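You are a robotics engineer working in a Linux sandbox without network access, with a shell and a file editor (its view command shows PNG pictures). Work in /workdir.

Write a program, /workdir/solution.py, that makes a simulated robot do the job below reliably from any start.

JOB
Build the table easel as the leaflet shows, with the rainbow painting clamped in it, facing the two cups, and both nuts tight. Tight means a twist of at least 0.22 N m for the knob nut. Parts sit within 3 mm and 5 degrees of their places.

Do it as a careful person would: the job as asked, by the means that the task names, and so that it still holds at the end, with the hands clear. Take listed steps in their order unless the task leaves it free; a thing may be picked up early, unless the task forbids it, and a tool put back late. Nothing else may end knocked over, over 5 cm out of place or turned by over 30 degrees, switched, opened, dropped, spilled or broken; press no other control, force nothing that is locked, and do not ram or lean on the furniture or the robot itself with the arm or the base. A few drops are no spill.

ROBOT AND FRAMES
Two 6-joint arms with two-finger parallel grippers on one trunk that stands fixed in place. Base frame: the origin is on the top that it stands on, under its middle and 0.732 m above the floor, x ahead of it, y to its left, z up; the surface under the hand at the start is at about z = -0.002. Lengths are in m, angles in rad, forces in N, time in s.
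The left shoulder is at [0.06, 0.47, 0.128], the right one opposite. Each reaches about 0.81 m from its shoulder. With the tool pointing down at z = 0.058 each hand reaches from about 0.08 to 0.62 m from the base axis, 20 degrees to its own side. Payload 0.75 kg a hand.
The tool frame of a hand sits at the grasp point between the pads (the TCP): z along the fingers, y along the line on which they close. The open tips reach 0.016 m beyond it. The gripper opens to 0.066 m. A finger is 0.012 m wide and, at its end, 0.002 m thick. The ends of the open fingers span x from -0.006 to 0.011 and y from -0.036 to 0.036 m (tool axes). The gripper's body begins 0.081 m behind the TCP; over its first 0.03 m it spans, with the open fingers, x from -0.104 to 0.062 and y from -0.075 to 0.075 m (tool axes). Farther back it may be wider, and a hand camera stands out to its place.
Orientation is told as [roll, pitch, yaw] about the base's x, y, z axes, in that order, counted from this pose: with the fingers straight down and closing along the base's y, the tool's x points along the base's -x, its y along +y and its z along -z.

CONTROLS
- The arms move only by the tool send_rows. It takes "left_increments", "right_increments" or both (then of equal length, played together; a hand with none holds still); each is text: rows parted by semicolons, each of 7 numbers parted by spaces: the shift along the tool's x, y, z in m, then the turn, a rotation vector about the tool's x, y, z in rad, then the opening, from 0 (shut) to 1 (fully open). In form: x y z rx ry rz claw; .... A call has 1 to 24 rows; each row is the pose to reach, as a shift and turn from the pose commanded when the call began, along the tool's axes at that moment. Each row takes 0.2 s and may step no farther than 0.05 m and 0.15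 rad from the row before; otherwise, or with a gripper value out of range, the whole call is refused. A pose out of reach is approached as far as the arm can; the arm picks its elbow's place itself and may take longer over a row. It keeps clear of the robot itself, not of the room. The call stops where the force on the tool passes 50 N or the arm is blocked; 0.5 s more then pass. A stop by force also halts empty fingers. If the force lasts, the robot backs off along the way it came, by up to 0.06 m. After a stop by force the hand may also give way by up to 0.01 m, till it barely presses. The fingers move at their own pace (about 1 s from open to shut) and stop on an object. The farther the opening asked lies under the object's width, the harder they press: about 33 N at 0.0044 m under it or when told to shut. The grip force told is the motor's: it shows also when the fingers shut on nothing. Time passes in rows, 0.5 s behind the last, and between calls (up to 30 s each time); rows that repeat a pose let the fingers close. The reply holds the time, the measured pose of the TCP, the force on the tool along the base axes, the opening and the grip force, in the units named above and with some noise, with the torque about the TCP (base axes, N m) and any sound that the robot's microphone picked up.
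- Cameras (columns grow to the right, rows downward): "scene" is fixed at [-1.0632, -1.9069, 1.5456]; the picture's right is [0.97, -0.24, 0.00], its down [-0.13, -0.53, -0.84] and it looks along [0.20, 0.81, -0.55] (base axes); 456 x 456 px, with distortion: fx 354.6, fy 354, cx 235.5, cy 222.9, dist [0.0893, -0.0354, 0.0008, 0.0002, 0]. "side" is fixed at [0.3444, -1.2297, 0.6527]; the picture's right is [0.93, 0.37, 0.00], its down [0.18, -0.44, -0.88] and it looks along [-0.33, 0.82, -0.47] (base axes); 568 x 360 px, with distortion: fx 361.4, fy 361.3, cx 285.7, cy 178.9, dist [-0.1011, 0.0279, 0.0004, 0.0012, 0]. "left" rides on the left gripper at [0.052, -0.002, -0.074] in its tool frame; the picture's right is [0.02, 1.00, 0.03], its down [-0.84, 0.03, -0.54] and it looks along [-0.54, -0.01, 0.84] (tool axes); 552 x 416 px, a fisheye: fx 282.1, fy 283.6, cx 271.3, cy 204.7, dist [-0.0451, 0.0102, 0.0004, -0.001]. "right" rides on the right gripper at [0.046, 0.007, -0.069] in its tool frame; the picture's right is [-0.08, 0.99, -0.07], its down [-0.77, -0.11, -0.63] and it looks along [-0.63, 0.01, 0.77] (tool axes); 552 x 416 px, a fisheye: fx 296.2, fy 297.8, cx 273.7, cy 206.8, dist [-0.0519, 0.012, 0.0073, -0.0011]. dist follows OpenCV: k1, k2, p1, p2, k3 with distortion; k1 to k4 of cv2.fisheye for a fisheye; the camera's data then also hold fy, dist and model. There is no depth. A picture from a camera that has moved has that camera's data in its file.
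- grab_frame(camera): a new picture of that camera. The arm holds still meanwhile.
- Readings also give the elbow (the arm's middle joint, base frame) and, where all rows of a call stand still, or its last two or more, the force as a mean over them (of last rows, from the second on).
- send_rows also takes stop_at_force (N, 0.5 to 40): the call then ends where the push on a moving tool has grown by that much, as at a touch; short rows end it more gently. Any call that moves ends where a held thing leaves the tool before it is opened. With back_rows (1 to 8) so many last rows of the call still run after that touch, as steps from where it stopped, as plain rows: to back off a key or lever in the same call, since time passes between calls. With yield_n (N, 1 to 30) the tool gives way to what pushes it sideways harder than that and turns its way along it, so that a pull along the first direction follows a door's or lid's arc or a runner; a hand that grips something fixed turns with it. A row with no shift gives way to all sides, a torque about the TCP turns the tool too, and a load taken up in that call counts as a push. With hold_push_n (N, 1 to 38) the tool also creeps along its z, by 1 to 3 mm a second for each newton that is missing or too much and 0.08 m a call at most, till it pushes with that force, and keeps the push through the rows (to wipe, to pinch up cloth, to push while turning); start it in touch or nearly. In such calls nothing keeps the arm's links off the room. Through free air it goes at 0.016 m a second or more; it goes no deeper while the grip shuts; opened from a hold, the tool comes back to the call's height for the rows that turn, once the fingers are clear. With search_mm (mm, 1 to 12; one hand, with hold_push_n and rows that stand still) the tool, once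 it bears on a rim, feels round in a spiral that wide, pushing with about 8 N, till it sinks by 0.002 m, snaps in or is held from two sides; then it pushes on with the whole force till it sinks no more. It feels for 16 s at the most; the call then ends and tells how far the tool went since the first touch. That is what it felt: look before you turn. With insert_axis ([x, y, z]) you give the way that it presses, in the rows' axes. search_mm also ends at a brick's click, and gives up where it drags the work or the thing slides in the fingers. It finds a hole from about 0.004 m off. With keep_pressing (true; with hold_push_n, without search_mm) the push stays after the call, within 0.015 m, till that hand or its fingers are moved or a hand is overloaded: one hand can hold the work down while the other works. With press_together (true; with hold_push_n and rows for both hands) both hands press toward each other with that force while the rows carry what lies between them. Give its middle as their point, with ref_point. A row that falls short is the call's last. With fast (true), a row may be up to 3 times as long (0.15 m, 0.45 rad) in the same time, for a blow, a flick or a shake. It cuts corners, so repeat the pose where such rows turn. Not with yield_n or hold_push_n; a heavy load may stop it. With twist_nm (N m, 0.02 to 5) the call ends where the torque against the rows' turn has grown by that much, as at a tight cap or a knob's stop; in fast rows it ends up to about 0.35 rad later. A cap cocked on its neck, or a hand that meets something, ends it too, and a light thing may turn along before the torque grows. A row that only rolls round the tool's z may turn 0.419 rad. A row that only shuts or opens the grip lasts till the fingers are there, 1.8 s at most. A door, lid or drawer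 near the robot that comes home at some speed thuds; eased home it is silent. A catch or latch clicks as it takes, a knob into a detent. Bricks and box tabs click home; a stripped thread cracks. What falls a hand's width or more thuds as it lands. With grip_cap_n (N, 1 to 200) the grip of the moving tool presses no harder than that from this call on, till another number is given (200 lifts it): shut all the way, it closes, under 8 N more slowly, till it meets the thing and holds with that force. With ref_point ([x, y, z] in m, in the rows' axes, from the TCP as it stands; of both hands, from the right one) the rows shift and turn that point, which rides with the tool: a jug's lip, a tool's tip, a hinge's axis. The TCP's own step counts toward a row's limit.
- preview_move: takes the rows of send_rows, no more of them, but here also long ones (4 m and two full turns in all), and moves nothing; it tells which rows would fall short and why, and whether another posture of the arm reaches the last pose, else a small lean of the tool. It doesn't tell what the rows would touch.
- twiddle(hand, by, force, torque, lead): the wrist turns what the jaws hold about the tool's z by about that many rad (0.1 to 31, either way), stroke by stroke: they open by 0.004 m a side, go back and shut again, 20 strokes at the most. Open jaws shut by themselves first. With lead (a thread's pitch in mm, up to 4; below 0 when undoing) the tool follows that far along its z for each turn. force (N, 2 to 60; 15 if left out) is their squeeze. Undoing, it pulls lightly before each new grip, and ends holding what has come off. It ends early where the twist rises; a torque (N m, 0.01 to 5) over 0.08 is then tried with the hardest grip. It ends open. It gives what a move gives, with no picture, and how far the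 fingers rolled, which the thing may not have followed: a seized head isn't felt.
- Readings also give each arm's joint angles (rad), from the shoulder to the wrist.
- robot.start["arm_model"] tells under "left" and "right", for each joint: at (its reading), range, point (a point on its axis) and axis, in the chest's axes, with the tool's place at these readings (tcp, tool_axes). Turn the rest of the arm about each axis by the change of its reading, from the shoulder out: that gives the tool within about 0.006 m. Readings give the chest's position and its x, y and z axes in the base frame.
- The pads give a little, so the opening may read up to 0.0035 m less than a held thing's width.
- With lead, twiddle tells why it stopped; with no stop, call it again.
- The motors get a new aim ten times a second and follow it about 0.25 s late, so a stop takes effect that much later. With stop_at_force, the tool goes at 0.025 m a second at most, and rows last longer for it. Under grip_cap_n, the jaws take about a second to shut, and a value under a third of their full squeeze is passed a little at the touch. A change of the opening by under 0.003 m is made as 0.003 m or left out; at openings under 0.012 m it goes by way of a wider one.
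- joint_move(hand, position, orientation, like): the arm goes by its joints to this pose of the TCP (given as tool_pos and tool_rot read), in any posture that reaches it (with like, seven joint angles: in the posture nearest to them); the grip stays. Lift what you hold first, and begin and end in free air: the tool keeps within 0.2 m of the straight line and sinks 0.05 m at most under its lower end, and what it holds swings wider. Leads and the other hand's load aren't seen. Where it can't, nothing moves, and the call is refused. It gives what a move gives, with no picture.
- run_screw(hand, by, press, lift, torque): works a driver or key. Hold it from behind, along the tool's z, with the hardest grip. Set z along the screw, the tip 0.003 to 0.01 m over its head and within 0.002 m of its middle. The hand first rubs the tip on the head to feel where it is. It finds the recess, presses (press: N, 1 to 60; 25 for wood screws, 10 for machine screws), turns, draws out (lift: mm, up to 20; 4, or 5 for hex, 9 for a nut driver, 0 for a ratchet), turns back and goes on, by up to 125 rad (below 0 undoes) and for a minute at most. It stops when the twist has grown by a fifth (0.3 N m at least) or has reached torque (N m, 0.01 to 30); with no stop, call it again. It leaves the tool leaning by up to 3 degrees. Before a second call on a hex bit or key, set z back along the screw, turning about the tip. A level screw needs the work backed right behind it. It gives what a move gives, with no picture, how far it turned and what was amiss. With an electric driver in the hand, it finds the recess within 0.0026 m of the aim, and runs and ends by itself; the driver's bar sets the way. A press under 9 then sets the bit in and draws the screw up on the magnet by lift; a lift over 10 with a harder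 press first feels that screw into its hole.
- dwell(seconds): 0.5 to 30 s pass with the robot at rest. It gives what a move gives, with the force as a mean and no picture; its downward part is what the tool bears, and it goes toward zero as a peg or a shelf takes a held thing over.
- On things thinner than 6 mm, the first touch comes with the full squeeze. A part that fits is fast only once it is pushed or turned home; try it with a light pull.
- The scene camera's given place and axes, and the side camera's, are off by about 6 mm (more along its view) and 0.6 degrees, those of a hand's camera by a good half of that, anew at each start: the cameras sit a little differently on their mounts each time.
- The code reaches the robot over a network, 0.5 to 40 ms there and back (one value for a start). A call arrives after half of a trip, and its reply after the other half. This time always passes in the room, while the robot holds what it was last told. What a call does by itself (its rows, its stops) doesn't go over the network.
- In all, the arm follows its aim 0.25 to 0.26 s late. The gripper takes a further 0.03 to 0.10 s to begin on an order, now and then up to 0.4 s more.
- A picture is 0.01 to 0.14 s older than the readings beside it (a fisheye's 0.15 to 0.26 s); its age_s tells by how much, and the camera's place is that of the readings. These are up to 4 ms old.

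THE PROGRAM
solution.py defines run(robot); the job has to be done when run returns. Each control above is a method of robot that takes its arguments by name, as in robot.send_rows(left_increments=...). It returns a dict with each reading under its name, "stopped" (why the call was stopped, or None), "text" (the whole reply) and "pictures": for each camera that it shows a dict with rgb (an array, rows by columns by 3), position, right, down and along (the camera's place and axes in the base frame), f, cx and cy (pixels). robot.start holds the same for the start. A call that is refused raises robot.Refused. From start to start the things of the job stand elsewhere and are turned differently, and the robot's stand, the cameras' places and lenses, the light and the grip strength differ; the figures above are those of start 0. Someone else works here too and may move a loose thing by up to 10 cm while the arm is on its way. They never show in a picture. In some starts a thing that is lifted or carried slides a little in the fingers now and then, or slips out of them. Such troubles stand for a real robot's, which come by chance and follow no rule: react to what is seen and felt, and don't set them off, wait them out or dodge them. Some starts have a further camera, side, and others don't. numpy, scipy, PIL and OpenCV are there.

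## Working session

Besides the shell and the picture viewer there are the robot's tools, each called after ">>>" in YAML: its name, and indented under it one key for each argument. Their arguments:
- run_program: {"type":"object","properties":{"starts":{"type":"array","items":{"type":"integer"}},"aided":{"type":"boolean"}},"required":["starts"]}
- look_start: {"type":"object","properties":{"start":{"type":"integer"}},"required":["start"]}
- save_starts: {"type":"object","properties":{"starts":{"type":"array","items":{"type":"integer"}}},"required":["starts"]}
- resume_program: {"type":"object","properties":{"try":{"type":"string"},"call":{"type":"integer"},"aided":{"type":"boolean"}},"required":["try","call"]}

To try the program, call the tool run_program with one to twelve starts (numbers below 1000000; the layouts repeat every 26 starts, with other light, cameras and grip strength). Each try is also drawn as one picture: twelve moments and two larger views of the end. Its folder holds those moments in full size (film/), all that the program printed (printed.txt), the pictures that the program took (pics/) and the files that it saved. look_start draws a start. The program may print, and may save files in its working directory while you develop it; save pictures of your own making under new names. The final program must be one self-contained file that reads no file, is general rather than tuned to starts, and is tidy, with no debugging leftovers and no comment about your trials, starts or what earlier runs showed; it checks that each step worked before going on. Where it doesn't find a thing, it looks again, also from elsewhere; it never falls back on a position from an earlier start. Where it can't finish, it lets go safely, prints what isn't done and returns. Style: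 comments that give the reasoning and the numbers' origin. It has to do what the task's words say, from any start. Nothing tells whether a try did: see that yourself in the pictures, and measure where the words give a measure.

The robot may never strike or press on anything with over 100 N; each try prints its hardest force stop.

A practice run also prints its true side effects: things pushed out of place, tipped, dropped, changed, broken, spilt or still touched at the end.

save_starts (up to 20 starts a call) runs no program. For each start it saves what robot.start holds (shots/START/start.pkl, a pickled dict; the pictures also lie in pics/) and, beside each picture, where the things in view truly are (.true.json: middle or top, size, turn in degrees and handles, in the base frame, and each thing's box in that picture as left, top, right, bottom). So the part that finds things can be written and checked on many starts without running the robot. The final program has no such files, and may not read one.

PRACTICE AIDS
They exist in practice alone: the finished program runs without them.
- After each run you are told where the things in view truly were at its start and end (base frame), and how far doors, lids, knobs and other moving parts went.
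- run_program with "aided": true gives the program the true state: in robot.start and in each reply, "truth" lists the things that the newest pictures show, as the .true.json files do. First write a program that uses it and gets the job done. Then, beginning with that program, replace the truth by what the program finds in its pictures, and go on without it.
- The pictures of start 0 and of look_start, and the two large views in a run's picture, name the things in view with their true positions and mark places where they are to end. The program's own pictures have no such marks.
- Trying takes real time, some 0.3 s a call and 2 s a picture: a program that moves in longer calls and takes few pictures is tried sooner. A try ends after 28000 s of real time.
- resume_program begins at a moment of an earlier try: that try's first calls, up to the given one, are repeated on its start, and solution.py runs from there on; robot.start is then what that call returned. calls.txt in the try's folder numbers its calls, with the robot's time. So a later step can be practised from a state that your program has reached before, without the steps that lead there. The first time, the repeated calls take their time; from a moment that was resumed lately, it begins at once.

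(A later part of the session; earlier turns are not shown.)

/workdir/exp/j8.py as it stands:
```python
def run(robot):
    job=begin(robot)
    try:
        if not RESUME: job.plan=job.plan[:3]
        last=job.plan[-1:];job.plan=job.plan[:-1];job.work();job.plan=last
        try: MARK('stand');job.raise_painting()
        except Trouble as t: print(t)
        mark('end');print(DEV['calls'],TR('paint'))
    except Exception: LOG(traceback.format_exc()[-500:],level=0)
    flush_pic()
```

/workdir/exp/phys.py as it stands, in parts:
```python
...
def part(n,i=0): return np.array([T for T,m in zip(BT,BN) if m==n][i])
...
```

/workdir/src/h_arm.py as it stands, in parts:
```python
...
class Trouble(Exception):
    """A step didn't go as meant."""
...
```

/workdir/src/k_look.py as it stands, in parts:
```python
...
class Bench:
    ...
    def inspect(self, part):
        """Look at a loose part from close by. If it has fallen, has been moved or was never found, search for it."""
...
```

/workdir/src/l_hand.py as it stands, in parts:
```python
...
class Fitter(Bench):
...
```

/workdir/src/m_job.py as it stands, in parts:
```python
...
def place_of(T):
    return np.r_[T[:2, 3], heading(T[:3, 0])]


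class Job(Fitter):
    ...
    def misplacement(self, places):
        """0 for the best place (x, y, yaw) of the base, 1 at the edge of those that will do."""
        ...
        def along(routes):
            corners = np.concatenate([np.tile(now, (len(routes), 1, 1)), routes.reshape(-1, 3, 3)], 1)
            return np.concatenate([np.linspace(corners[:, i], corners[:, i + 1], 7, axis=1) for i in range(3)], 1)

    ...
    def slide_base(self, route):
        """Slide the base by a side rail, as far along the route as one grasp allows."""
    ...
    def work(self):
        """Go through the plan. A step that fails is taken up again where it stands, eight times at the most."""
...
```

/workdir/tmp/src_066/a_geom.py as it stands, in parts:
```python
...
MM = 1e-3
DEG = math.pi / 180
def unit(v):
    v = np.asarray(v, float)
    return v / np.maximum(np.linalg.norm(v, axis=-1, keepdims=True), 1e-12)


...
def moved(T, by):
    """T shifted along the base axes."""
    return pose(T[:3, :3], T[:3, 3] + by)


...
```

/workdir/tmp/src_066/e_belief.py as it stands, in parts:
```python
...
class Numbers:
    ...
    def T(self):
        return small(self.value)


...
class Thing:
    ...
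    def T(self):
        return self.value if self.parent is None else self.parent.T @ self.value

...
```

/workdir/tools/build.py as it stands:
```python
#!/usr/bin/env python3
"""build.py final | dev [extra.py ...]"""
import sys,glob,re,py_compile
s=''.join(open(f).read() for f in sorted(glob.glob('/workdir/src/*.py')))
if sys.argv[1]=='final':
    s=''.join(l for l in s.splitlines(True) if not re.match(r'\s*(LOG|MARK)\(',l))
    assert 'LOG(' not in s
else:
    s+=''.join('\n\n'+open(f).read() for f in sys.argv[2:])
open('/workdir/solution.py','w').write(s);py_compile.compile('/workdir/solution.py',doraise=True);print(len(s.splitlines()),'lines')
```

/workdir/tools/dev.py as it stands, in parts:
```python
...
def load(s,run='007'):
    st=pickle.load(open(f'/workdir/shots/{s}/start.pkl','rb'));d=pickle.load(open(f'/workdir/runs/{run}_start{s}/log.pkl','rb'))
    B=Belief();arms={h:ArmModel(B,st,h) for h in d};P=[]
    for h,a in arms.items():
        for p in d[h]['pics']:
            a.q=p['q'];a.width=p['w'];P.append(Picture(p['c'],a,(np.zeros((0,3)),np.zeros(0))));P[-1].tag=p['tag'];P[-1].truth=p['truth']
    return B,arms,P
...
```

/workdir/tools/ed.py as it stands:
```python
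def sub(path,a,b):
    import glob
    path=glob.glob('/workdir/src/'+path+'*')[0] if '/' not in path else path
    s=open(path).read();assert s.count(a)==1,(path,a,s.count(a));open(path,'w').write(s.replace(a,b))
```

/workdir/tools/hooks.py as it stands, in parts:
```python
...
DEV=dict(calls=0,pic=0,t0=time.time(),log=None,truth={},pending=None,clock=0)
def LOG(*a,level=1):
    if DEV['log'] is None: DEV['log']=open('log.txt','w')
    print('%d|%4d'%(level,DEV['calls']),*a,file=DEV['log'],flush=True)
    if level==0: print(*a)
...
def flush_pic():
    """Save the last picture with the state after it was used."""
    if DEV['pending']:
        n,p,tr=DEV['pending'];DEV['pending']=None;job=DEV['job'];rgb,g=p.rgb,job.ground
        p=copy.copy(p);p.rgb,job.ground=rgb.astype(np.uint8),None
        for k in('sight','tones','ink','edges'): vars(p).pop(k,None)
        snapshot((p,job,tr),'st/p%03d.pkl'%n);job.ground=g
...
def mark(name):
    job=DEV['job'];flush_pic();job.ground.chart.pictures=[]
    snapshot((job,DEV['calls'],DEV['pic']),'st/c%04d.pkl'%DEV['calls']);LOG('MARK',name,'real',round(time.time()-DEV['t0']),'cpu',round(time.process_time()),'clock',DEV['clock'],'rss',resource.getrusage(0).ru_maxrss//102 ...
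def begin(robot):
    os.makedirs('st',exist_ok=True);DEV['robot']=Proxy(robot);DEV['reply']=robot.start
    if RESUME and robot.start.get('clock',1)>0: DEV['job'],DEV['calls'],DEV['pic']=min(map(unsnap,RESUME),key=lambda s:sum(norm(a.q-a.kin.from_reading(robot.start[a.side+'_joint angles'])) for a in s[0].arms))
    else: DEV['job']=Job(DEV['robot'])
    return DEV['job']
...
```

View /workdir/tmp/a.png

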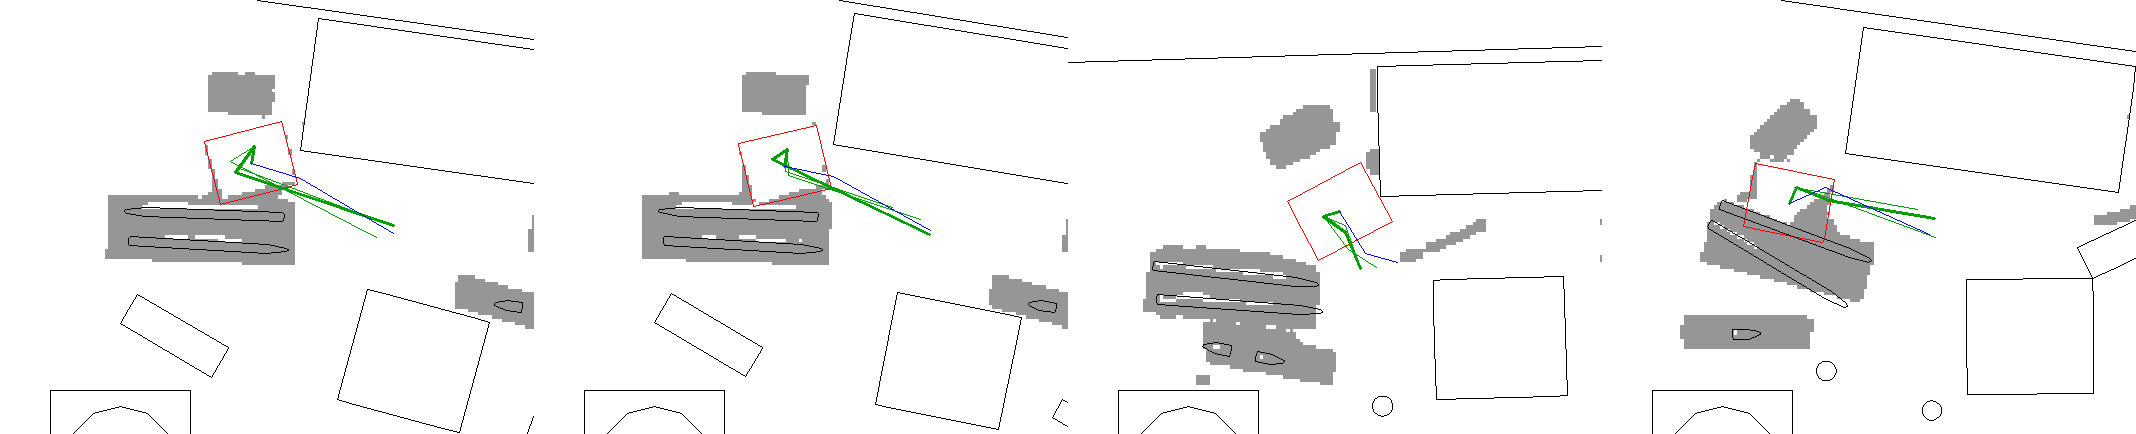

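```bash
cd /workdir && python3 tools/build.py dev tools/hooks.py exp/j8.py
```

```text
2964 lines
```

>>> run_program:
  starts: [216,242,34,60,174,228]
  aided: true

```text
start 216: the program ran to its end; ended at 510 s after 694 calls; force stops 0; side effects: none; picture: runs/067_start216/film.png
truly, at the start (base frame, m): easel base middle [0.38, 0.09, 0.014], turned -99.0 degrees; upright middle [0.382, 0.336, 0.023], turned 163.0 degrees; upright middle [0.429, 0.342, 0.02], turned -92.0 degrees; ledge peg middle [0.264, -0.222, 0.012], turned -16.0 degrees; ledge peg middle [0.292, -0.113, 0.012], turned 172.0 degrees; foot rail middle [0.116, -0.12, 0.005], turned 89.0 degrees; ledge middle [0.248, 0.387, 0.012], turned 59.0 degrees; rainbow painting middle [0.506, 0.271, 0.009], turned -76.0 degrees; clamp bar middle [0.314, -0.451, 0.004], turned -154.0 degrees; head rail middle [0.132, -0.344, 0.003], turned 9.0 degrees; steel cup middle [0.272, -0.338, 0.011], turned 128.0 degrees; steel cup middle [0.469, -0.302, 0.011], turned -93.0 degrees; knob nut middle [0.181, -0.064, 0.004], turned 115.0 degrees; knob nut middle [0.191, 0.155, 0.004], turned -90.0 degrees; peg board middle [0.287, -0.137, 0.002], turned 74.0 degrees; clamp rest middle [0.39, -0.215, 0.003], turned -102.0 degrees
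truly, at the end (base frame, m): easel base middle [0.21, 0.024, 0.014], turned -105.0 degrees; upright middle [0.347, 0.384, 0.023], turned 167.0 degrees; upright middle [0.397, 0.37, 0.02], turned -103.0 degrees; ledge peg middle [0.264, -0.222, 0.012], turned -16.0 degrees; ledge peg middle [0.292, -0.113, 0.012], turned 172.0 degrees; foot rail middle [0.068, -0.194, 0.005], turned 125.0 degrees; ledge middle [0.248, 0.387, 0.012], turned 59.0 degrees; rainbow painting middle [0.478, 0.09, 0.045], turned -77.0 degrees; clamp bar middle [0.314, -0.451, 0.004], turned -154.0 degrees; head rail middle [0.132, -0.344, 0.003], turned 9.0 degrees; steel cup middle [0.272, -0.338, 0.011], turned 128.0 degrees; steel cup middle [0.469, -0.302, 0.011], turned -93.0 degrees; knob nut middle [0.169, -0.175, 0.004], turned -115.0 degrees; leaflet middle [0.6, -0.044, 0.131], turned -99.0 degrees; peg board middle [0.287, -0.137, 0.002], turned 74.0 degrees; drive roller middle [0.338, -0.648, 0.019], turned -31.0 degrees
694 [([0.478, 0.09, 0.045], -77.0, 0)]

start 242: the program ran to its end; ended at 785 s after 1180 calls; force stops 0; side effects: none; picture: runs/067_start242/film.png
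truly, at the start (base frame, m): easel base middle [0.38, 0.09, 0.014], turned -99.0 degrees; upright middle [0.383, 0.336, 0.023], turned 163.0 degrees; upright middle [0.429, 0.343, 0.02], turned -92.0 degrees; ledge peg middle [0.264, -0.222, 0.012], turned -16.0 degrees; ledge peg middle [0.292, -0.113, 0.012], turned 172.0 degrees; foot rail middle [0.116, -0.12, 0.005], turned 89.0 degrees; ledge middle [0.248, 0.387, 0.012], turned 59.0 degrees; rainbow painting middle [0.501, 0.273, 0.009], turned -77.0 degrees; clamp bar middle [0.314, -0.449, 0.004], turned -153.0 degrees; head rail middle [0.132, -0.344, 0.003], turned 9.0 degrees; steel cup middle [0.272, -0.338, 0.011], turned 128.0 degrees; steel cup middle [0.469, -0.302, 0.011], turned -93.0 degrees; knob nut middle [0.181, -0.064, 0.004], turned 115.0 degrees; knob nut middle [0.191, 0.155, 0.004], turned -90.0 degrees; peg board middle [0.287, -0.137, 0.002], turned 74.0 degrees; clamp rest middle [0.39, -0.215, 0.003], turned -102.0 degrees
truly, at the end (base frame, m): easel base middle [0.213, 0.026, 0.014], turned -101.0 degrees; upright middle [0.352, 0.337, 0.023], turned 155.0 degrees; upright middle [0.399, 0.337, 0.02], turned -102.0 degrees; ledge peg middle [0.264, -0.223, 0.012], turned -17.0 degrees; ledge peg middle [0.294, -0.114, 0.013], turned 171.0 degrees; foot rail middle [0.095, -0.199, 0.005], turned 121.0 degrees; ledge middle [0.248, 0.387, 0.012], turned 59.0 degrees; rainbow painting middle [0.458, -0.002, 0.045], turned -93.0 degrees; clamp bar middle [0.314, -0.449, 0.004], turned -153.0 degrees; head rail middle [0.132, -0.344, 0.003], turned 9.0 degrees; steel cup middle [0.272, -0.338, 0.011], turned 128.0 degrees; steel cup middle [0.469, -0.302, 0.011], turned -93.0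 degrees; knob nut middle [0.184, -0.184, 0.004], turned 20.0 degrees; knob nut middle [0.298, 0.293, 0.004], turned -71.0 degrees; peg board middle [0.289, -0.139, 0.002], turned 73.0 degrees; clamp rest middle [0.39, -0.215, 0.003], turned -102.0 degrees
1180 [([0.458, -0.002, 0.045], -93.0, 0)]

start 34: the program ran to its end; ended at 575 s after 554 calls; force stops 0; side effects: none; picture: runs/067_start34/film.png
truly, at the start (base frame, m): easel base middle [0.38, 0.09, 0.014], turned -99.0 degrees; upright middle [0.383, 0.336, 0.023], turned 164.0 degrees; upright middle [0.43, 0.343, 0.022], turned -92.0 degrees; ledge peg middle [0.264, -0.222, 0.012], turned -16.0 degrees; ledge peg middle [0.292, -0.113, 0.012], turned 172.0 degrees; foot rail middle [0.116, -0.12, 0.005], turned 89.0 degrees; ledge middle [0.248, 0.387, 0.012], turned 59.0 degrees; rainbow painting middle [0.508, 0.275, 0.009], turned -79.0 degrees; clamp bar middle [0.314, -0.45, 0.004], turned -154.0 degrees; head rail middle [0.132, -0.344, 0.003], turned 9.0 degrees; steel cup middle [0.272, -0.338, 0.011], turned 128.0 degrees; steel cup middle [0.469, -0.302, 0.011], turned -93.0 degrees; knob nut middle [0.181, -0.064, 0.004], turned 115.0 degrees; knob nut middle [0.191, 0.155, 0.004], turned -90.0 degrees; clamp rest middle [0.39, -0.215, 0.003], turned -102.0 degrees; peg board middle [0.287, -0.137, 0.002], turned 74.0 degrees
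truly, at the end (base frame, m): easel base middle [0.209, 0.02, 0.014], turned -102.0 degrees; upright middle [0.352, 0.341, 0.023], turned 9.0 degrees; upright middle [0.399, 0.339, 0.02], turned -102.0 degrees; ledge peg middle [0.292, -0.113, 0.013], turned 172.0 degrees; foot rail middle [0.069, -0.191, 0.005], turned 144.0 degrees; ledge middle [0.248, 0.387, 0.012], turned 59.0 degrees; rainbow painting middle [0.446, -0.037, 0.057], turned -124.0 degrees; clamp bar middle [0.314, -0.45, 0.004], turned -154.0 degrees; head rail middle [0.132, -0.344, 0.003], turned 9.0 degrees; steel cup middle [0.272, -0.338, 0.011], turned 128.0 degrees; steel cup middle [0.469, -0.302, 0.011], turned -93.0 degrees; peg board middle [0.287, -0.137, 0.002], turned 74.0 degrees; clamp rest middle [0.39, -0.215, 0.003], turned -102.0 degrees; leaflet middle [0.603, -0.048, 0.131], turned -99.0 degrees; corner block middle [0.312, 0.757, 0.014], turned -76.0 degrees; corner block middle [0.379, 0.762, 0.014], turned -93.0 degrees
554 [([0.446, -0.037, 0.057], -124.0, 90)]

start 60: the program ran to its end; ended at 520 s after 644 calls; force stops 0; side effects: none; picture: runs/067_start60/film.png
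truly, at the start (base frame, m): easel base middle [0.38, 0.09, 0.014], turned -99.0 degrees; upright middle [0.382, 0.336, 0.023], turned 163.0 degrees; upright middle [0.429, 0.343, 0.02], turned -92.0 degrees; ledge peg middle [0.264, -0.222, 0.012], turned -16.0 degrees; ledge peg middle [0.292, -0.113, 0.012], turned 172.0 degrees; foot rail middle [0.116, -0.12, 0.005], turned 89.0 degrees; ledge middle [0.248, 0.387, 0.012], turned 59.0 degrees; rainbow painting middle [0.502, 0.263, 0.009], turned -86.0 degrees; clamp bar middle [0.313, -0.447, 0.004], turned -154.0 degrees; head rail middle [0.132, -0.344, 0.003], turned 9.0 degrees; steel cup middle [0.272, -0.338, 0.011], turned 128.0 degrees; steel cup middle [0.469, -0.302, 0.011], turned -93.0 degrees; knob nut middle [0.181, -0.064, 0.004], turned 115.0 degrees; knob nut middle [0.191, 0.155, 0.004], turned -90.0 degrees; peg board middle [0.287, -0.137, 0.002], turned 74.0 degrees; clamp rest middle [0.39, -0.215, 0.003], turned -102.0 degrees
truly, at the end (base frame, m): easel base middle [0.207, 0.024, 0.014], turned -103.0 degrees; upright middle [0.358, 0.339, 0.023], turned 153.0 degrees; upright middle [0.406, 0.338, 0.02], turned -101.0 degrees; ledge peg middle [0.264, -0.222, 0.012], turned -16.0 degrees; ledge peg middle [0.292, -0.113, 0.012], turned 172.0 degrees; foot rail middle [0.101, -0.131, 0.005], turned 83.0 degrees; ledge middle [0.248, 0.387, 0.012], turned 59.0 degrees; rainbow painting middle [0.473, 0.086, 0.045], turned -71.0 degrees; clamp bar middle [0.313, -0.447, 0.004], turned -154.0 degrees; head rail middle [0.132, -0.344, 0.003], turned 9.0 degrees; steel cup middle [0.272, -0.338, 0.011], turned 128.0 degrees; steel cup middle [0.469, -0.303, 0.011], turned -93.0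 degrees; knob nut middle [0.05, 0.209, 0.004], turned -123.0 degrees; slotted block middle [0.608, 0.288, 0.006], turned -90.0 degrees; upright board middle [0.381, 0.345, 0.005], turned -101.0 degrees; drive roller middle [0.338, -0.648, 0.019], turned -31.0 degrees
Setback (bring the base within reach): the foot rail slipped out of the right hand.
644 [([0.473, 0.086, 0.045], -71.0, 0)]

start 174: the program ran to its end; ended at 731 s after 352 calls; force stops 0; side effects: ea stand was pushed out of place; picture: runs/067_start174/film.png
truly, at the start (base frame, m): easel base middle [0.344, 0.115, 0.016], turned -86.0 degrees; upright middle [0.351, 0.384, 0.024], turned -63.0 degrees; upright middle [0.4, 0.358, 0.024], turned 163.0 degrees; ledge peg middle [0.249, 0.513, 0.014], turned 180.0 degrees; ledge peg middle [0.248, 0.432, 0.014], turned 0.0 degrees; foot rail middle [0.558, -0.219, 0.006], turned -32.0 degrees; ledge middle [0.189, -0.307, 0.014], turned -11.0 degrees; rainbow painting middle [0.444, 0.368, 0.028], turned -101.0 degrees; clamp bar middle [0.38, -0.136, 0.011], turned -74.0 degrees; head rail middle [0.285, -0.093, 0.004], turned -100.0 degrees; steel cup middle [0.135, -0.064, 0.013], turned -163.0 degrees; steel cup middle [0.146, -0.171, 0.013], turned -155.0 degrees; knob nut middle [0.193, 0.312, 0.005], turned -69.0 degrees; knob nut middle [0.133, 0.155, 0.005], turned 102.0 degrees; top roller middle [0.364, -0.553, 0.02], turned 156.0 degrees; drive roller middle [0.307, -0.539, 0.021], turned 155.0 degrees
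truly, at the end (base frame, m): easel base middle [0.248, 0.0, 0.016], turned 86.0 degrees; upright middle [0.351, 0.384, 0.024], turned -43.0 degrees; upright middle [0.405, 0.359, 0.017], turned 153.0 degrees; foot rail middle [0.558, -0.219, 0.006], turned -32.0 degrees; ledge middle [0.189, -0.307, 0.014], turned -11.0 degrees; rainbow painting middle [0.419, 0.025, 0.006], turned -103.0 degrees; clamp bar middle [0.38, -0.136, 0.011], turned -74.0 degrees; head rail middle [0.437, -0.33, 0.004], turned 174.0 degrees; steel cup middle [0.047, -0.145, 0.013], turned 124.0 degrees; steel cup middle [0.146, -0.171, 0.013], turned -155.0 degrees; knob nut middle [0.133, 0.155, 0.005], turned 102.0 degrees; leaflet middle [0.586, 0.061, 0.128], turned -99.0 degrees; clamp rest middle [0.408, -0.165, 0.004], turned -75.0 degrees; drive roller middle [0.307, -0.539, 0.021], turned 155.0 degrees; top roller middle [0.364, -0.553, 0.02], turned 156.0 degrees; roller board middle [0.337, -0.541, 0.004], turned -114.0 degrees
the painting doesn't stand up
352 [([0.419, 0.025, 0.006], -103.0, 90)]

start 228: the program ran to its end; ended at 400 s after 209 calls; force stops 0; side effects: none; picture: runs/067_start228/film.png
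truly, at the start (base frame, m): easel base middle [0.328, 0.06, 0.015], turned -67.0 degrees; upright middle [0.292, 0.394, 0.023], turned 145.0 degrees; upright middle [0.338, 0.399, 0.023], turned -164.0 degrees; ledge peg middle [0.228, 0.428, 0.013], turned 169.0 degrees; ledge peg middle [0.213, 0.348, 0.013], turned -11.0 degrees; foot rail middle [0.19, -0.288, 0.005], turned 94.0 degrees; ledge middle [0.302, -0.235, 0.013], turned -92.0 degrees; rainbow painting middle [0.432, 0.243, 0.005], turned -62.0 degrees; clamp bar middle [0.383, -0.237, 0.012], turned -86.0 degrees; head rail middle [0.569, -0.368, 0.003], turned -169.0 degrees; steel cup middle [0.344, -0.456, 0.012], turned -7.0 degrees; steel cup middle [0.206, -0.473, 0.012], turned -163.0 degrees; knob nut middle [0.14, 0.18, 0.004], turned 0.0 degrees; knob nut middle [0.15, 0.011, 0.004], turned -21.0 degrees; clamp rest middle [0.384, -0.217, 0.004], turned -91.0 degrees; leaflet middle [0.561, -0.028, 0.13], turned -90.0 degrees
truly, at the end (base frame, m): easel base middle [0.239, 0.003, 0.015], turned -88.0 degrees; upright middle [0.292, 0.394, 0.023], turned 145.0 degrees; upright middle [0.338, 0.399, 0.023], turned -164.0 degrees; foot rail middle [0.19, -0.288, 0.005], turned 94.0 degrees; ledge middle [0.302, -0.235, 0.013], turned -92.0 degrees; rainbow painting middle [0.403, 0.12, 0.06], turned -24.0 degrees; clamp bar middle [0.383, -0.237, 0.012], turned -86.0 degrees; head rail middle [0.569, -0.368, 0.003], turned -169.0 degrees; steel cup middle [0.344, -0.456, 0.012], turned -7.0 degrees; steel cup middle [0.206, -0.473, 0.012], turned -163.0 degrees; knob nut middle [0.046, -0.213, 0.004], turned 50.0 degrees; slotted block middle [0.542, 0.302, 0.007], turned -65.0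 degrees; upright board middle [0.312, 0.404, 0.005], turned -97.0 degrees; peg board middle [0.213, 0.347, 0.003], turned -101.0 degrees; leaflet middle [0.562, -0.029, 0.13], turned -90.0 degrees; top block middle [0.231, -0.587, 0.008], turned -106.0 degrees
209 [([0.403, 0.12, 0.06], -24.0, 90)]
```

```bash
cd /workdir; for r in 174 242 34 216 60 228; do echo == $r; grep -E "drag|stand up|identified painting|TROUBLE|SAID" runs/067_start$r/log.txt | cut -c1-150; done | head -90
```

```text
== 174
1| 142 identified painting True [446.32 369.6   28.84] [-0.07  0.92  0.39] [([0.444, 0.368, 0.028], -101.0, 67)]
1| 142 drag left painting [  22.49  -10.92    0.     12.    -56.36    0.      2.89 -219.3     0.  ] [-0.09 -0.15 -0.98]
1| 176 identified painting True [477.08 359.45   7.4 ] [-0.  1. -0.] [([0.475, 0.358, 0.006], -114.0, 90)]
1| 176 drag left painting [  19.29  -15.9     0.     10.2   -19.85    0.    -65.07 -215.09    0.  ] [-0.15 -0.09 -0.98]
1| 204 identified painting True [407.42 141.17   6.99] [ 0.  1. -0.] [([0.405, 0.14, 0.006], -116.0, 90)]
1| 204 stand up right [-1.  0.  0.] [ 0.14  0.59 -0.8   0.41  0.06  0.02]
1| 217 stand up left [ 1. -0. -0.] [ 0.03 -0.75 -0.66  0.46  0.2   0.02]
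1| 250 identified painting True [399.26 140.85   7.1 ] [0. 1. 0.] [([0.396, 0.14, 0.006], -107.0, 90)]
1| 250 stand up right [-1.  0.  0.] [ 0.04  0.6  -0.8   0.41  0.06  0.02]
1| 264 stand up left [ 1. -0. -0.] [-0.06 -0.75 -0.65  0.45  0.21  0.02]
1| 302 identified painting True [394.   142.08   7.88] [0. 1. 0.] [([0.39, 0.142, 0.006], -104.0, 90)]
1| 302 drag left painting [ 19.17  16.05   0.    23.55 -33.41   0.    21.6  -74.61   0.  ] [-0.   -0.17 -0.98]
1| 330 identified painting True [415.05  68.01   7.01] [0.   1.   0.01] [([0.412, 0.067, 0.006], -103.0, 90)]
1| 330 drag left painting [-19.24 -15.96   0.    -2.11 -13.92   0.     6.35 -41.92   0.  ] [ 0.09 -0.15 -0.98]
== 242
1| 860 identified painting True [501.91 274.38  11.04] [ 0.02  1.   -0.07] [([0.501, 0.273, 0.009], -77.0, 86)]
1| 860 drag left painting [  24.62   -4.34    0.     26.75   74.56    0.    -73.19 -195.7     0.  ] [-0.   -0.17 -0.98]
1| 889 identified painting True [461.75 196.76   7.15] [ 0.01  1.   -0.  ] [([0.461, 0.195, 0.005], -77.0, 90)]
1| 960 drag left painting [  16.46  -18.82    0.    -19.72  -69.69    0.    -56.73 -180.67    0.  ] [ 0.09 -0.15 -0.98]
1| 988 identified painting True [411.51  21.36   6.13] [-0.01  1.   -0.  ] [([0.411, 0.021, 0.005], -78.0, 90)]
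1| 988 stand up right [-1.  0.  0.] [ 0.17  0.58 -0.8   0.45 -0.05  0.02]
1|1002 stand up left [ 1. -0. -0.] [-0.   -0.6  -0.8   0.44  0.1   0.02]
1|1020 SAID send_rows ['heard: thud'] None
1|1038 identified painting True [398.78  13.18   7.  ] [0. 1. 0.] [([0.398, 0.012, 0.005], -78.0, 90)]
1|1038 stand up right [-1.  0.  0.] [ 0.17  0.58 -0.8   0.44 -0.05  0.02]
1|1052 stand up left [ 1. -0. -0.] [-0.   -0.6  -0.8   0.42  0.1   0.02]
1|1069 SAID send_rows ['heard: thud'] None
1|1093 identified painting True [389.42  -2.81  10.3 ] [ 0.    1.   -0.09] [([0.389, -0.004, 0.009], -87.0, 85)]
1|1135 stand up left [1. 0. 0.] [-0.1  -0.59 -0.8   0.36  0.07  0.03]
1|1145 stand up right [-1. -0. -0.] [ 0.1   0.59 -0.8   0.36 -0.08  0.03]
1|1180 identified painting True [458.83  -0.87  47.46] [-0.  0.  1.] [([0.458, -0.002, 0.045], -93.0, 0)]
== 34
1| 448 identified painting True [509.63 277.87  11.03] [ 0.02  1.   -0.06] [([0.508, 0.275, 0.009], -79.0, 86)]
1| 448 drag left painting [  24.18   -6.36    0.     -9.05    1.47    0.    -81.29 -194.46    0.  ] [-0.   -0.17 -0.98]
1| 479 identified painting True [432.79 104.14   7.11] [0.01 1.   0.  ] [([0.431, 0.103, 0.005], -46.0, 90)]
1| 479 drag left painting [-24.21  -6.24   0.   -36.83 -43.16   0.   -36.46 -82.97   0.  ] [ 0.09 -0.15 -0.98]
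1| 507 identified painting True [394.3   16.35   6.83] [ 0.  1. -0.] [([0.393, 0.016, 0.005], -46.0, 90)]
1| 507 stand up left [0. 0. 1.] [-0.2  -0.62 -0.75  0.4   0.09  0.02]
1| 518 stand up right [-0. -0. -1.] [ 0.04  0.6  -0.8   0.33  0.    0.02]
1| 554 identified painting True [448.42 -35.42  59.68] [-1. -0. -0.] [([0.446, -0.037, 0.057], -124.0, 90)]
== 216
1| 591 identified painting True [506.93 272.16  10.84] [ 0.02  1.   -0.07] [([0.506, 0.271, 0.009], -76.0, 86)]
1| 594 drag left painting [  24.06   -6.8     0.    -25.46  -19.03    0.    -83.13 -216.69    0.  ] [-0.   -0.17 -0.98]
1| 624 identified painting True [429.61  78.73   8.22] [-0.  1. -0.] [([0.428, 0.078, 0.005], -78.0, 90)]
1| 644 stand up left [1. 0. 0.] [ 0.25 -0.55 -0.8   0.38  0.15  0.02]
1| 656 stand up right [-1. -0. -0.] [-0.    0.6  -0.8   0.41 -0.    0.02]
1| 694 identified painting True [479.87  90.86  47.56] [0. 0. 1.] [([0.478, 0.09, 0.045], -77.0, 0)]
== 60
1| 412 SAID send_rows ['stopped in row 7 (right hand): the held thing left the tool; the commanded pose is now the measured one'] stopped in row 7 (ri
1| 412 TROUBLE the foot rail slipped out of the right hand
1| 563 identified painting True [503.33 265.19  11.17] [ 0.01  1.   -0.08] [([0.502, 0.263, 0.009], -86.0, 86)]
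1| 571 drag left painting [  24.99   -0.79    0.     11.47   48.22    0.    -93.64 -215.71    0.  ] [ 0.   -0.17 -0.98]
1| 600 identified painting True [420.09  61.86   6.7 ] [-0.  1.  0.] [([0.419, 0.06, 0.005], -65.0, 90)]
1| 600 stand up left [1. 0. 0.] [ 0.14 -0.59 -0.8   0.36  0.12  0.02]
1| 610 stand up right [-1. -0. -0.] [ 0.03  0.6  -0.8   0.41 -0.02  0.02]
1| 644 identified painting True [474.76  87.54  47.98] [0. 0. 1.] [([0.473, 0.086, 0.045], -71.0, 0)]
== 228
1| 134 identified painting True [434.47 244.1    7.97] [0.   1.   0.01] [([0.432, 0.243, 0.005], -62.0, 90)]
1| 134 drag left painting [-11.27  22.31   0.   -10.21  -5.61   0.   -72.45 -65.69   0.  ] [-0.09  0.15 -0.98]
1| 161 identified painting True [360.61 173.42   7.52] [-0.  1. -0.] [([0.358, 0.172, 0.005], -51.0, 90)]
1| 161 stand up left [0. 0. 1.] [-0.37 -0.47 -0.8   0.38  0.26  0.02]
1| 171 stand up right [-0. -0. -1.] [ 0.58  0.31 -0.75  0.28  0.16  0.02]
1| 209 identified painting True [405.96 118.92  62.19] [-1. -0.  0.] [([0.403, 0.12, 0.06], -24.0, 90)]
```

```bash
cd /workdir && for r in 174 242 34 216 60 228; do echo == $r; grep -E "  tip" runs/067_start$r/log.txt | cut -c1-130 | awk 'NR%4==1||NR%4==3||NR%4==0'; done; awk -F'|' '$2+0>=204 && $2+0<=240' runs/067_start174/log.txt | grep -v "  fit" | cut -c1-120
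```

```text
== 174
1| 229   tip [ 1.  3. -4.] [ -9. -10.   1.] [([0.396, 0.14, 0.006], -107.0, 90)]
1| 231   tip [ 0.  2. -3.] [ -9. -10.   1.] [([0.396, 0.14, 0.006], -107.0, 90)]
1| 232   tip [-4. -3. -6.] [ 8. 11. -2.] [([0.396, 0.14, 0.006], -107.0, 90)]
1| 281   tip [-2.  6. -2.] [-4. -8.  5.] [([0.39, 0.142, 0.006], -104.0, 90)]
1| 283   tip [-2.  5. -1.] [-5. -8.  3.] [([0.39, 0.142, 0.006], -104.0, 90)]
1| 284   tip [-6. -3. -8.] [11.  9. -1.] [([0.39, 0.142, 0.006], -104.0, 90)]
== 242
1|1017   tip [-2. -0. -6.] [-2.  1. -5.] [([0.342, 0.007, 0.049], -81.0, 158)]
1|1019   tip [-5. -0. -2.] [-3.  2. -1.] [([0.344, 0.008, 0.051], -83.0, 166)]
1|1020   tip [ 5. -9. -1.] [-4.  4. -1.] [([0.398, 0.012, 0.005], -78.0, 90)]
1|1066   tip [-2.  0. -5.] [ 2.  2. -4.] [([0.328, -0.001, 0.05], -82.0, 156)]
1|1068   tip [-5. -0. -2.] [-0.  2.  0.] [([0.332, -0.001, 0.051], -83.0, 166)]
1|1069   tip [ 6. -8. -1.] [-3.  4. -1.] [([0.389, -0.004, 0.009], -87.0, 85)]
1|1157   tip [ 2.  1. -1.] [-3.  1.  0.] [([0.462, 0.001, 0.052], -93.0, 19)]
1|1159   tip [3. 1. 0.] [-3.  2. -0.] [([0.463, 0.001, 0.053], -93.0, 19)]
1|1160   tip [10. 11. -1.] [ 11. -13.   0.] [([0.458, -0.002, 0.045], -93.0, 0)]
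== 34
1| 532   tip [2. 5. 6.] [ 6. -5. -6.] [([0.456, -0.04, 0.065], -19.0, 94)]
1| 534   tip [ 2.  4. -0.] [ 5. -6. -1.] [([0.444, -0.037, 0.065], 146.0, 90)]
1| 535   tip [17. 14. -3.] [ 1. -3.  6.] [([0.446, -0.037, 0.057], -51.0, 90)]
== 216
1| 674   tip [-2.  2.  1.] [-2.  1.  0.] [([0.478, 0.092, 0.047], -77.0, 3)]
1| 676   tip [-2.  2. -0.] [-2.  1.  1.] [([0.478, 0.092, 0.047], -77.0, 3)]
1| 677   tip [ 6. 13. -1.] [ 16. -20.  -7.] [([0.478, 0.09, 0.045], -77.0, 0)]
== 60
1| 623   tip [ 2.  4. -3.] [-2. -1. -1.] [([0.473, 0.09, 0.051], -73.0, 6)]
1| 625   tip [ 3.  4. -1.] [-1. -1. -1.] [([0.473, 0.091, 0.051], -73.0, 7)]
1| 626   tip [4. 6. 0.] [ 21. -21.  -5.] [([0.473, 0.086, 0.045], -71.0, 0)]
== 228
1| 188   tip [-1.  4.  3.] [ 2.  1. -4.] [([0.413, 0.116, 0.062], -33.0, 93)]
1| 190   tip [-1.  2.  0.] [ 1. -1. -5.] [([0.412, 0.113, 0.061], -37.0, 92)]
1| 191   tip [12. 10.  1.] [-3. -1. -1.] [([0.403, 0.12, 0.06], -24.0, 90)]
1| 204 PIC 57 left
2| 204 painting cand 0.81 [410. 141.  10.] 63 0.96
2| 204 painting cand 0.64 [413. 143.  23.] 63 0.78
2| 204 painting cand 0.59 [420. 148.  21.] 67 0.89
2| 204 painting cand 0.48 [413. 148.  23.] -120 0.02
2| 204 painting cand 0.45 [395. 136.  23.] 154 -0.03
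2| 204 painting cand 0.45 [400. 146.  21.] 154 -0.05
2| 204 painting cand 0.45 [393. 136.  10.] 154 0.43
2| 204 painting cand 0.43 [408. 158.  10.] 150 0.36
2| 204 painting cand 0.41 [428. 131.  21.] 154 0.59
2| 204 painting cand 0.38 [435.  93.  51.] -92 0.09
2| 204 painting cand 0.37 [455. 118.  60.] 91 0.06
2| 204 painting cand 0.37 [430.  91.  48.] -92 0.0
2| 204 painting cand 0.37 [455. 133.  51.] -124 -0.04
2| 204 painting cand 0.36 [435.  93.  51.] 91 -0.01
2| 204 painting cand 0.36 [453. 116.  60.] 83 -0.0
2| 204 painting cand 0.35 [455. 118.  60.] -88 0.06
2| 204 painting cand 0.35 [455. 118.  60.] -92 0.0
2| 204 painting cand 0.34 [430.  91.  48.] 87 0.1
2| 204 painting cand 0.34 [418. 166.  60.] -13 -0.04
2| 204 painting cand 0.34 [415. 163.  60.] -9 0.12
2| 204 painting cand 0.33 [380. 148.  48.] 173 -0.02
2| 204 painting cand 0.33 [413. 143.  10.] -116 -0.01
2| 204 painting cand 0.31 [413. 143.  21.] -116 -0.08
2| 204 painting cand 0.3 [428. 131.  21.] 8 -0.08
2| 204 painting cand 0.28 [388. 158.  21.] 75 0.35
2| 204 painting cand 0.27 [413.  93.  21.] 87 0.04
2| 204 painting cand 0.26 [408. 161.  10.] -29 -0.04
2| 204 painting cand 0.25 [428. 168.  21.] -120 -0.07
2| 204 painting cand 0.25 [408. 158.  21.] -25 -0.08
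2| 204 painting cand 0.23 [445. 141.  21.] -25 -0.07
2| 204 painting cand 0.23 [440. 141.  10.] -25 -0.01
2| 204 painting cand 0.16 [408. 183.  21.] -49 -0.08
2| 204 painting cand 0.16 [448. 186.  21.] -132 -0.1
1| 204 identified painting True [407.42 141.17   6.99] [ 0.  1. -0.] [([0.405, 0.14, 0.006], -116.0, 90)]
1| 204 stand up right [-1.  0.  0.] [ 0.14  0.59 -0.8   0.41  0.06  0.02]
1| 209 PIC 58 right
2| 209   run_up 0 [16.4  4.3 16.4  4.3]
1| 211 settle 2 0.7 0.1
1| 212 PIC 59 right
2| 213   glide 7.8 [3.6 6.7 0.7 4.3 1.8 3.5] [-5.5, -6.9, 1.7]
2| 214   glide 15.8 [ 6.4 13.3  0.6  3.6  1.8  4. ] [-4.5, -7.0, 0.6]
2| 215   glide 23.8 [10.5 22.1  1.9 -2.9 -0.5 -3.4] [-5.4, -8.0, 0.0]
2| 216   glide 31.8 [13.1 29.1 -0.3 -3.5  1.2 -3.1] [-5.6, -7.6, 1.6]
2| 217   glide 34.5 [14.3 31.2  0.2 -0.7  0.9 -1.9] [-5.1, -7.5, 1.8]
1| 217 stand up left [ 1. -0. -0.] [ 0.03 -0.75 -0.66  0.46  0.2   0.02]
1| 221 PIC 60 left
1| 222 PIC 61 left
2| 223   glide 7.9 [-2.9 -8.  -0.1 -3.5  5.6  2.4] [4.6, -0.8, -1.5]
2| 224   glide 15.9 [ -7.3 -15.6  -1.8   0.2   4.9  -0.4] [7.0, -0.5, -4.1]
2| 225   glide 23.9 [-10.9 -22.7  -0.4  -0.5   0.8   0.9] [7.3, -2.0, -3.1]
2| 226   glide 31.9 [-12.5 -28.8  -0.1   0.6  -5.1   0.4] [6.5, -1.5, -3.7]
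2| 227   glide 35.0 [-13.3 -28.1  -0.2   2.   -2.8   7.2] [8.5, 0.1, -3.7]
2| 228   glide 37.0 [-13.4 -28.9  -0.1   1.6  -2.    9.2] [3.9, 1.3, -3.9]
1| 229   tip [ 1.  3. -4.] [ -9. -10.   1.] [([0.396, 0.14, 0.006], -107.0, 90)]
1| 230   tip [ 1.  3. -2.] [ -9. -10.   1.] [([0.396, 0.14, 0.006], -107.0, 90)]
1| 231   tip [ 0.  2. -3.] [ -9. -10.   1.] [([0.396, 0.14, 0.006], -107.0, 90)]
1| 232   tip [-4. -3. -6.] [ 8. 11. -2.] [([0.396, 0.14, 0.006], -107.0, 90)]
```

```bash
cd /workdir && cat > tmp/e6.py <<'EOF'
from ed import sub
sub('l_','''        The first is short and leads away from what is near. Else a corner that lies on a board would pull it along.
''','''        A part that is propped up first goes a little away from what is near, or it would pull its prop along.
''')
sub('l_','''        off = 25 * MM * unit(''','''        propped = abs(part.T[2, :3]).max() < math.cos(2 * DEG)
        off = propped * 25 * MM * unit(''')
EOF
tools/py tmp/e6.py; cat > exp/j11.py <<'EOF'
_insert,_complete=Fitter.insert,Job.complete
def insert(s,arm,seat):
    done=DEV.setdefault('inj',set())
    if arm.load.name not in done and arm.load.name in ('foot rail','ledge','painting','clamp bar'):
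        done.add(arm.load.name);raise Trouble('injected')
    return _insert(s,arm,seat)
def complete(s,name):
    if name=='nut' and not DEV.get('shifted'):
        DEV['shifted']=True;s.inspect(s.base)
        far=next(d for d in np.arange(0,.2,.005) if s.misplacement(place_of(moved(s.base.T,d*X)))>2.6)
        LOG('SHIFT',far);s.slide_base([moved(s.base.T,d*X) for d in np.linspace(0,far,8)])
    return _complete(s,name)
Fitter.insert,Job.complete=insert,complete
_print=print
def print(*a,**k):
    if 'file' in k or 'injected' not in str(a): _print(*a,**k)
def run(robot):
    job=begin(robot)
    try:
        job.work();mark('end');print([n for n,_ in job.plan][:1],DEV['calls'])
    except Exception: LOG(traceback.format_exc()[-500:],level=0)
    flush_pic()
EOF
python3 tools/build.py dev tools/hooks.py exp/j11.py
```

```text
2977 lines
```

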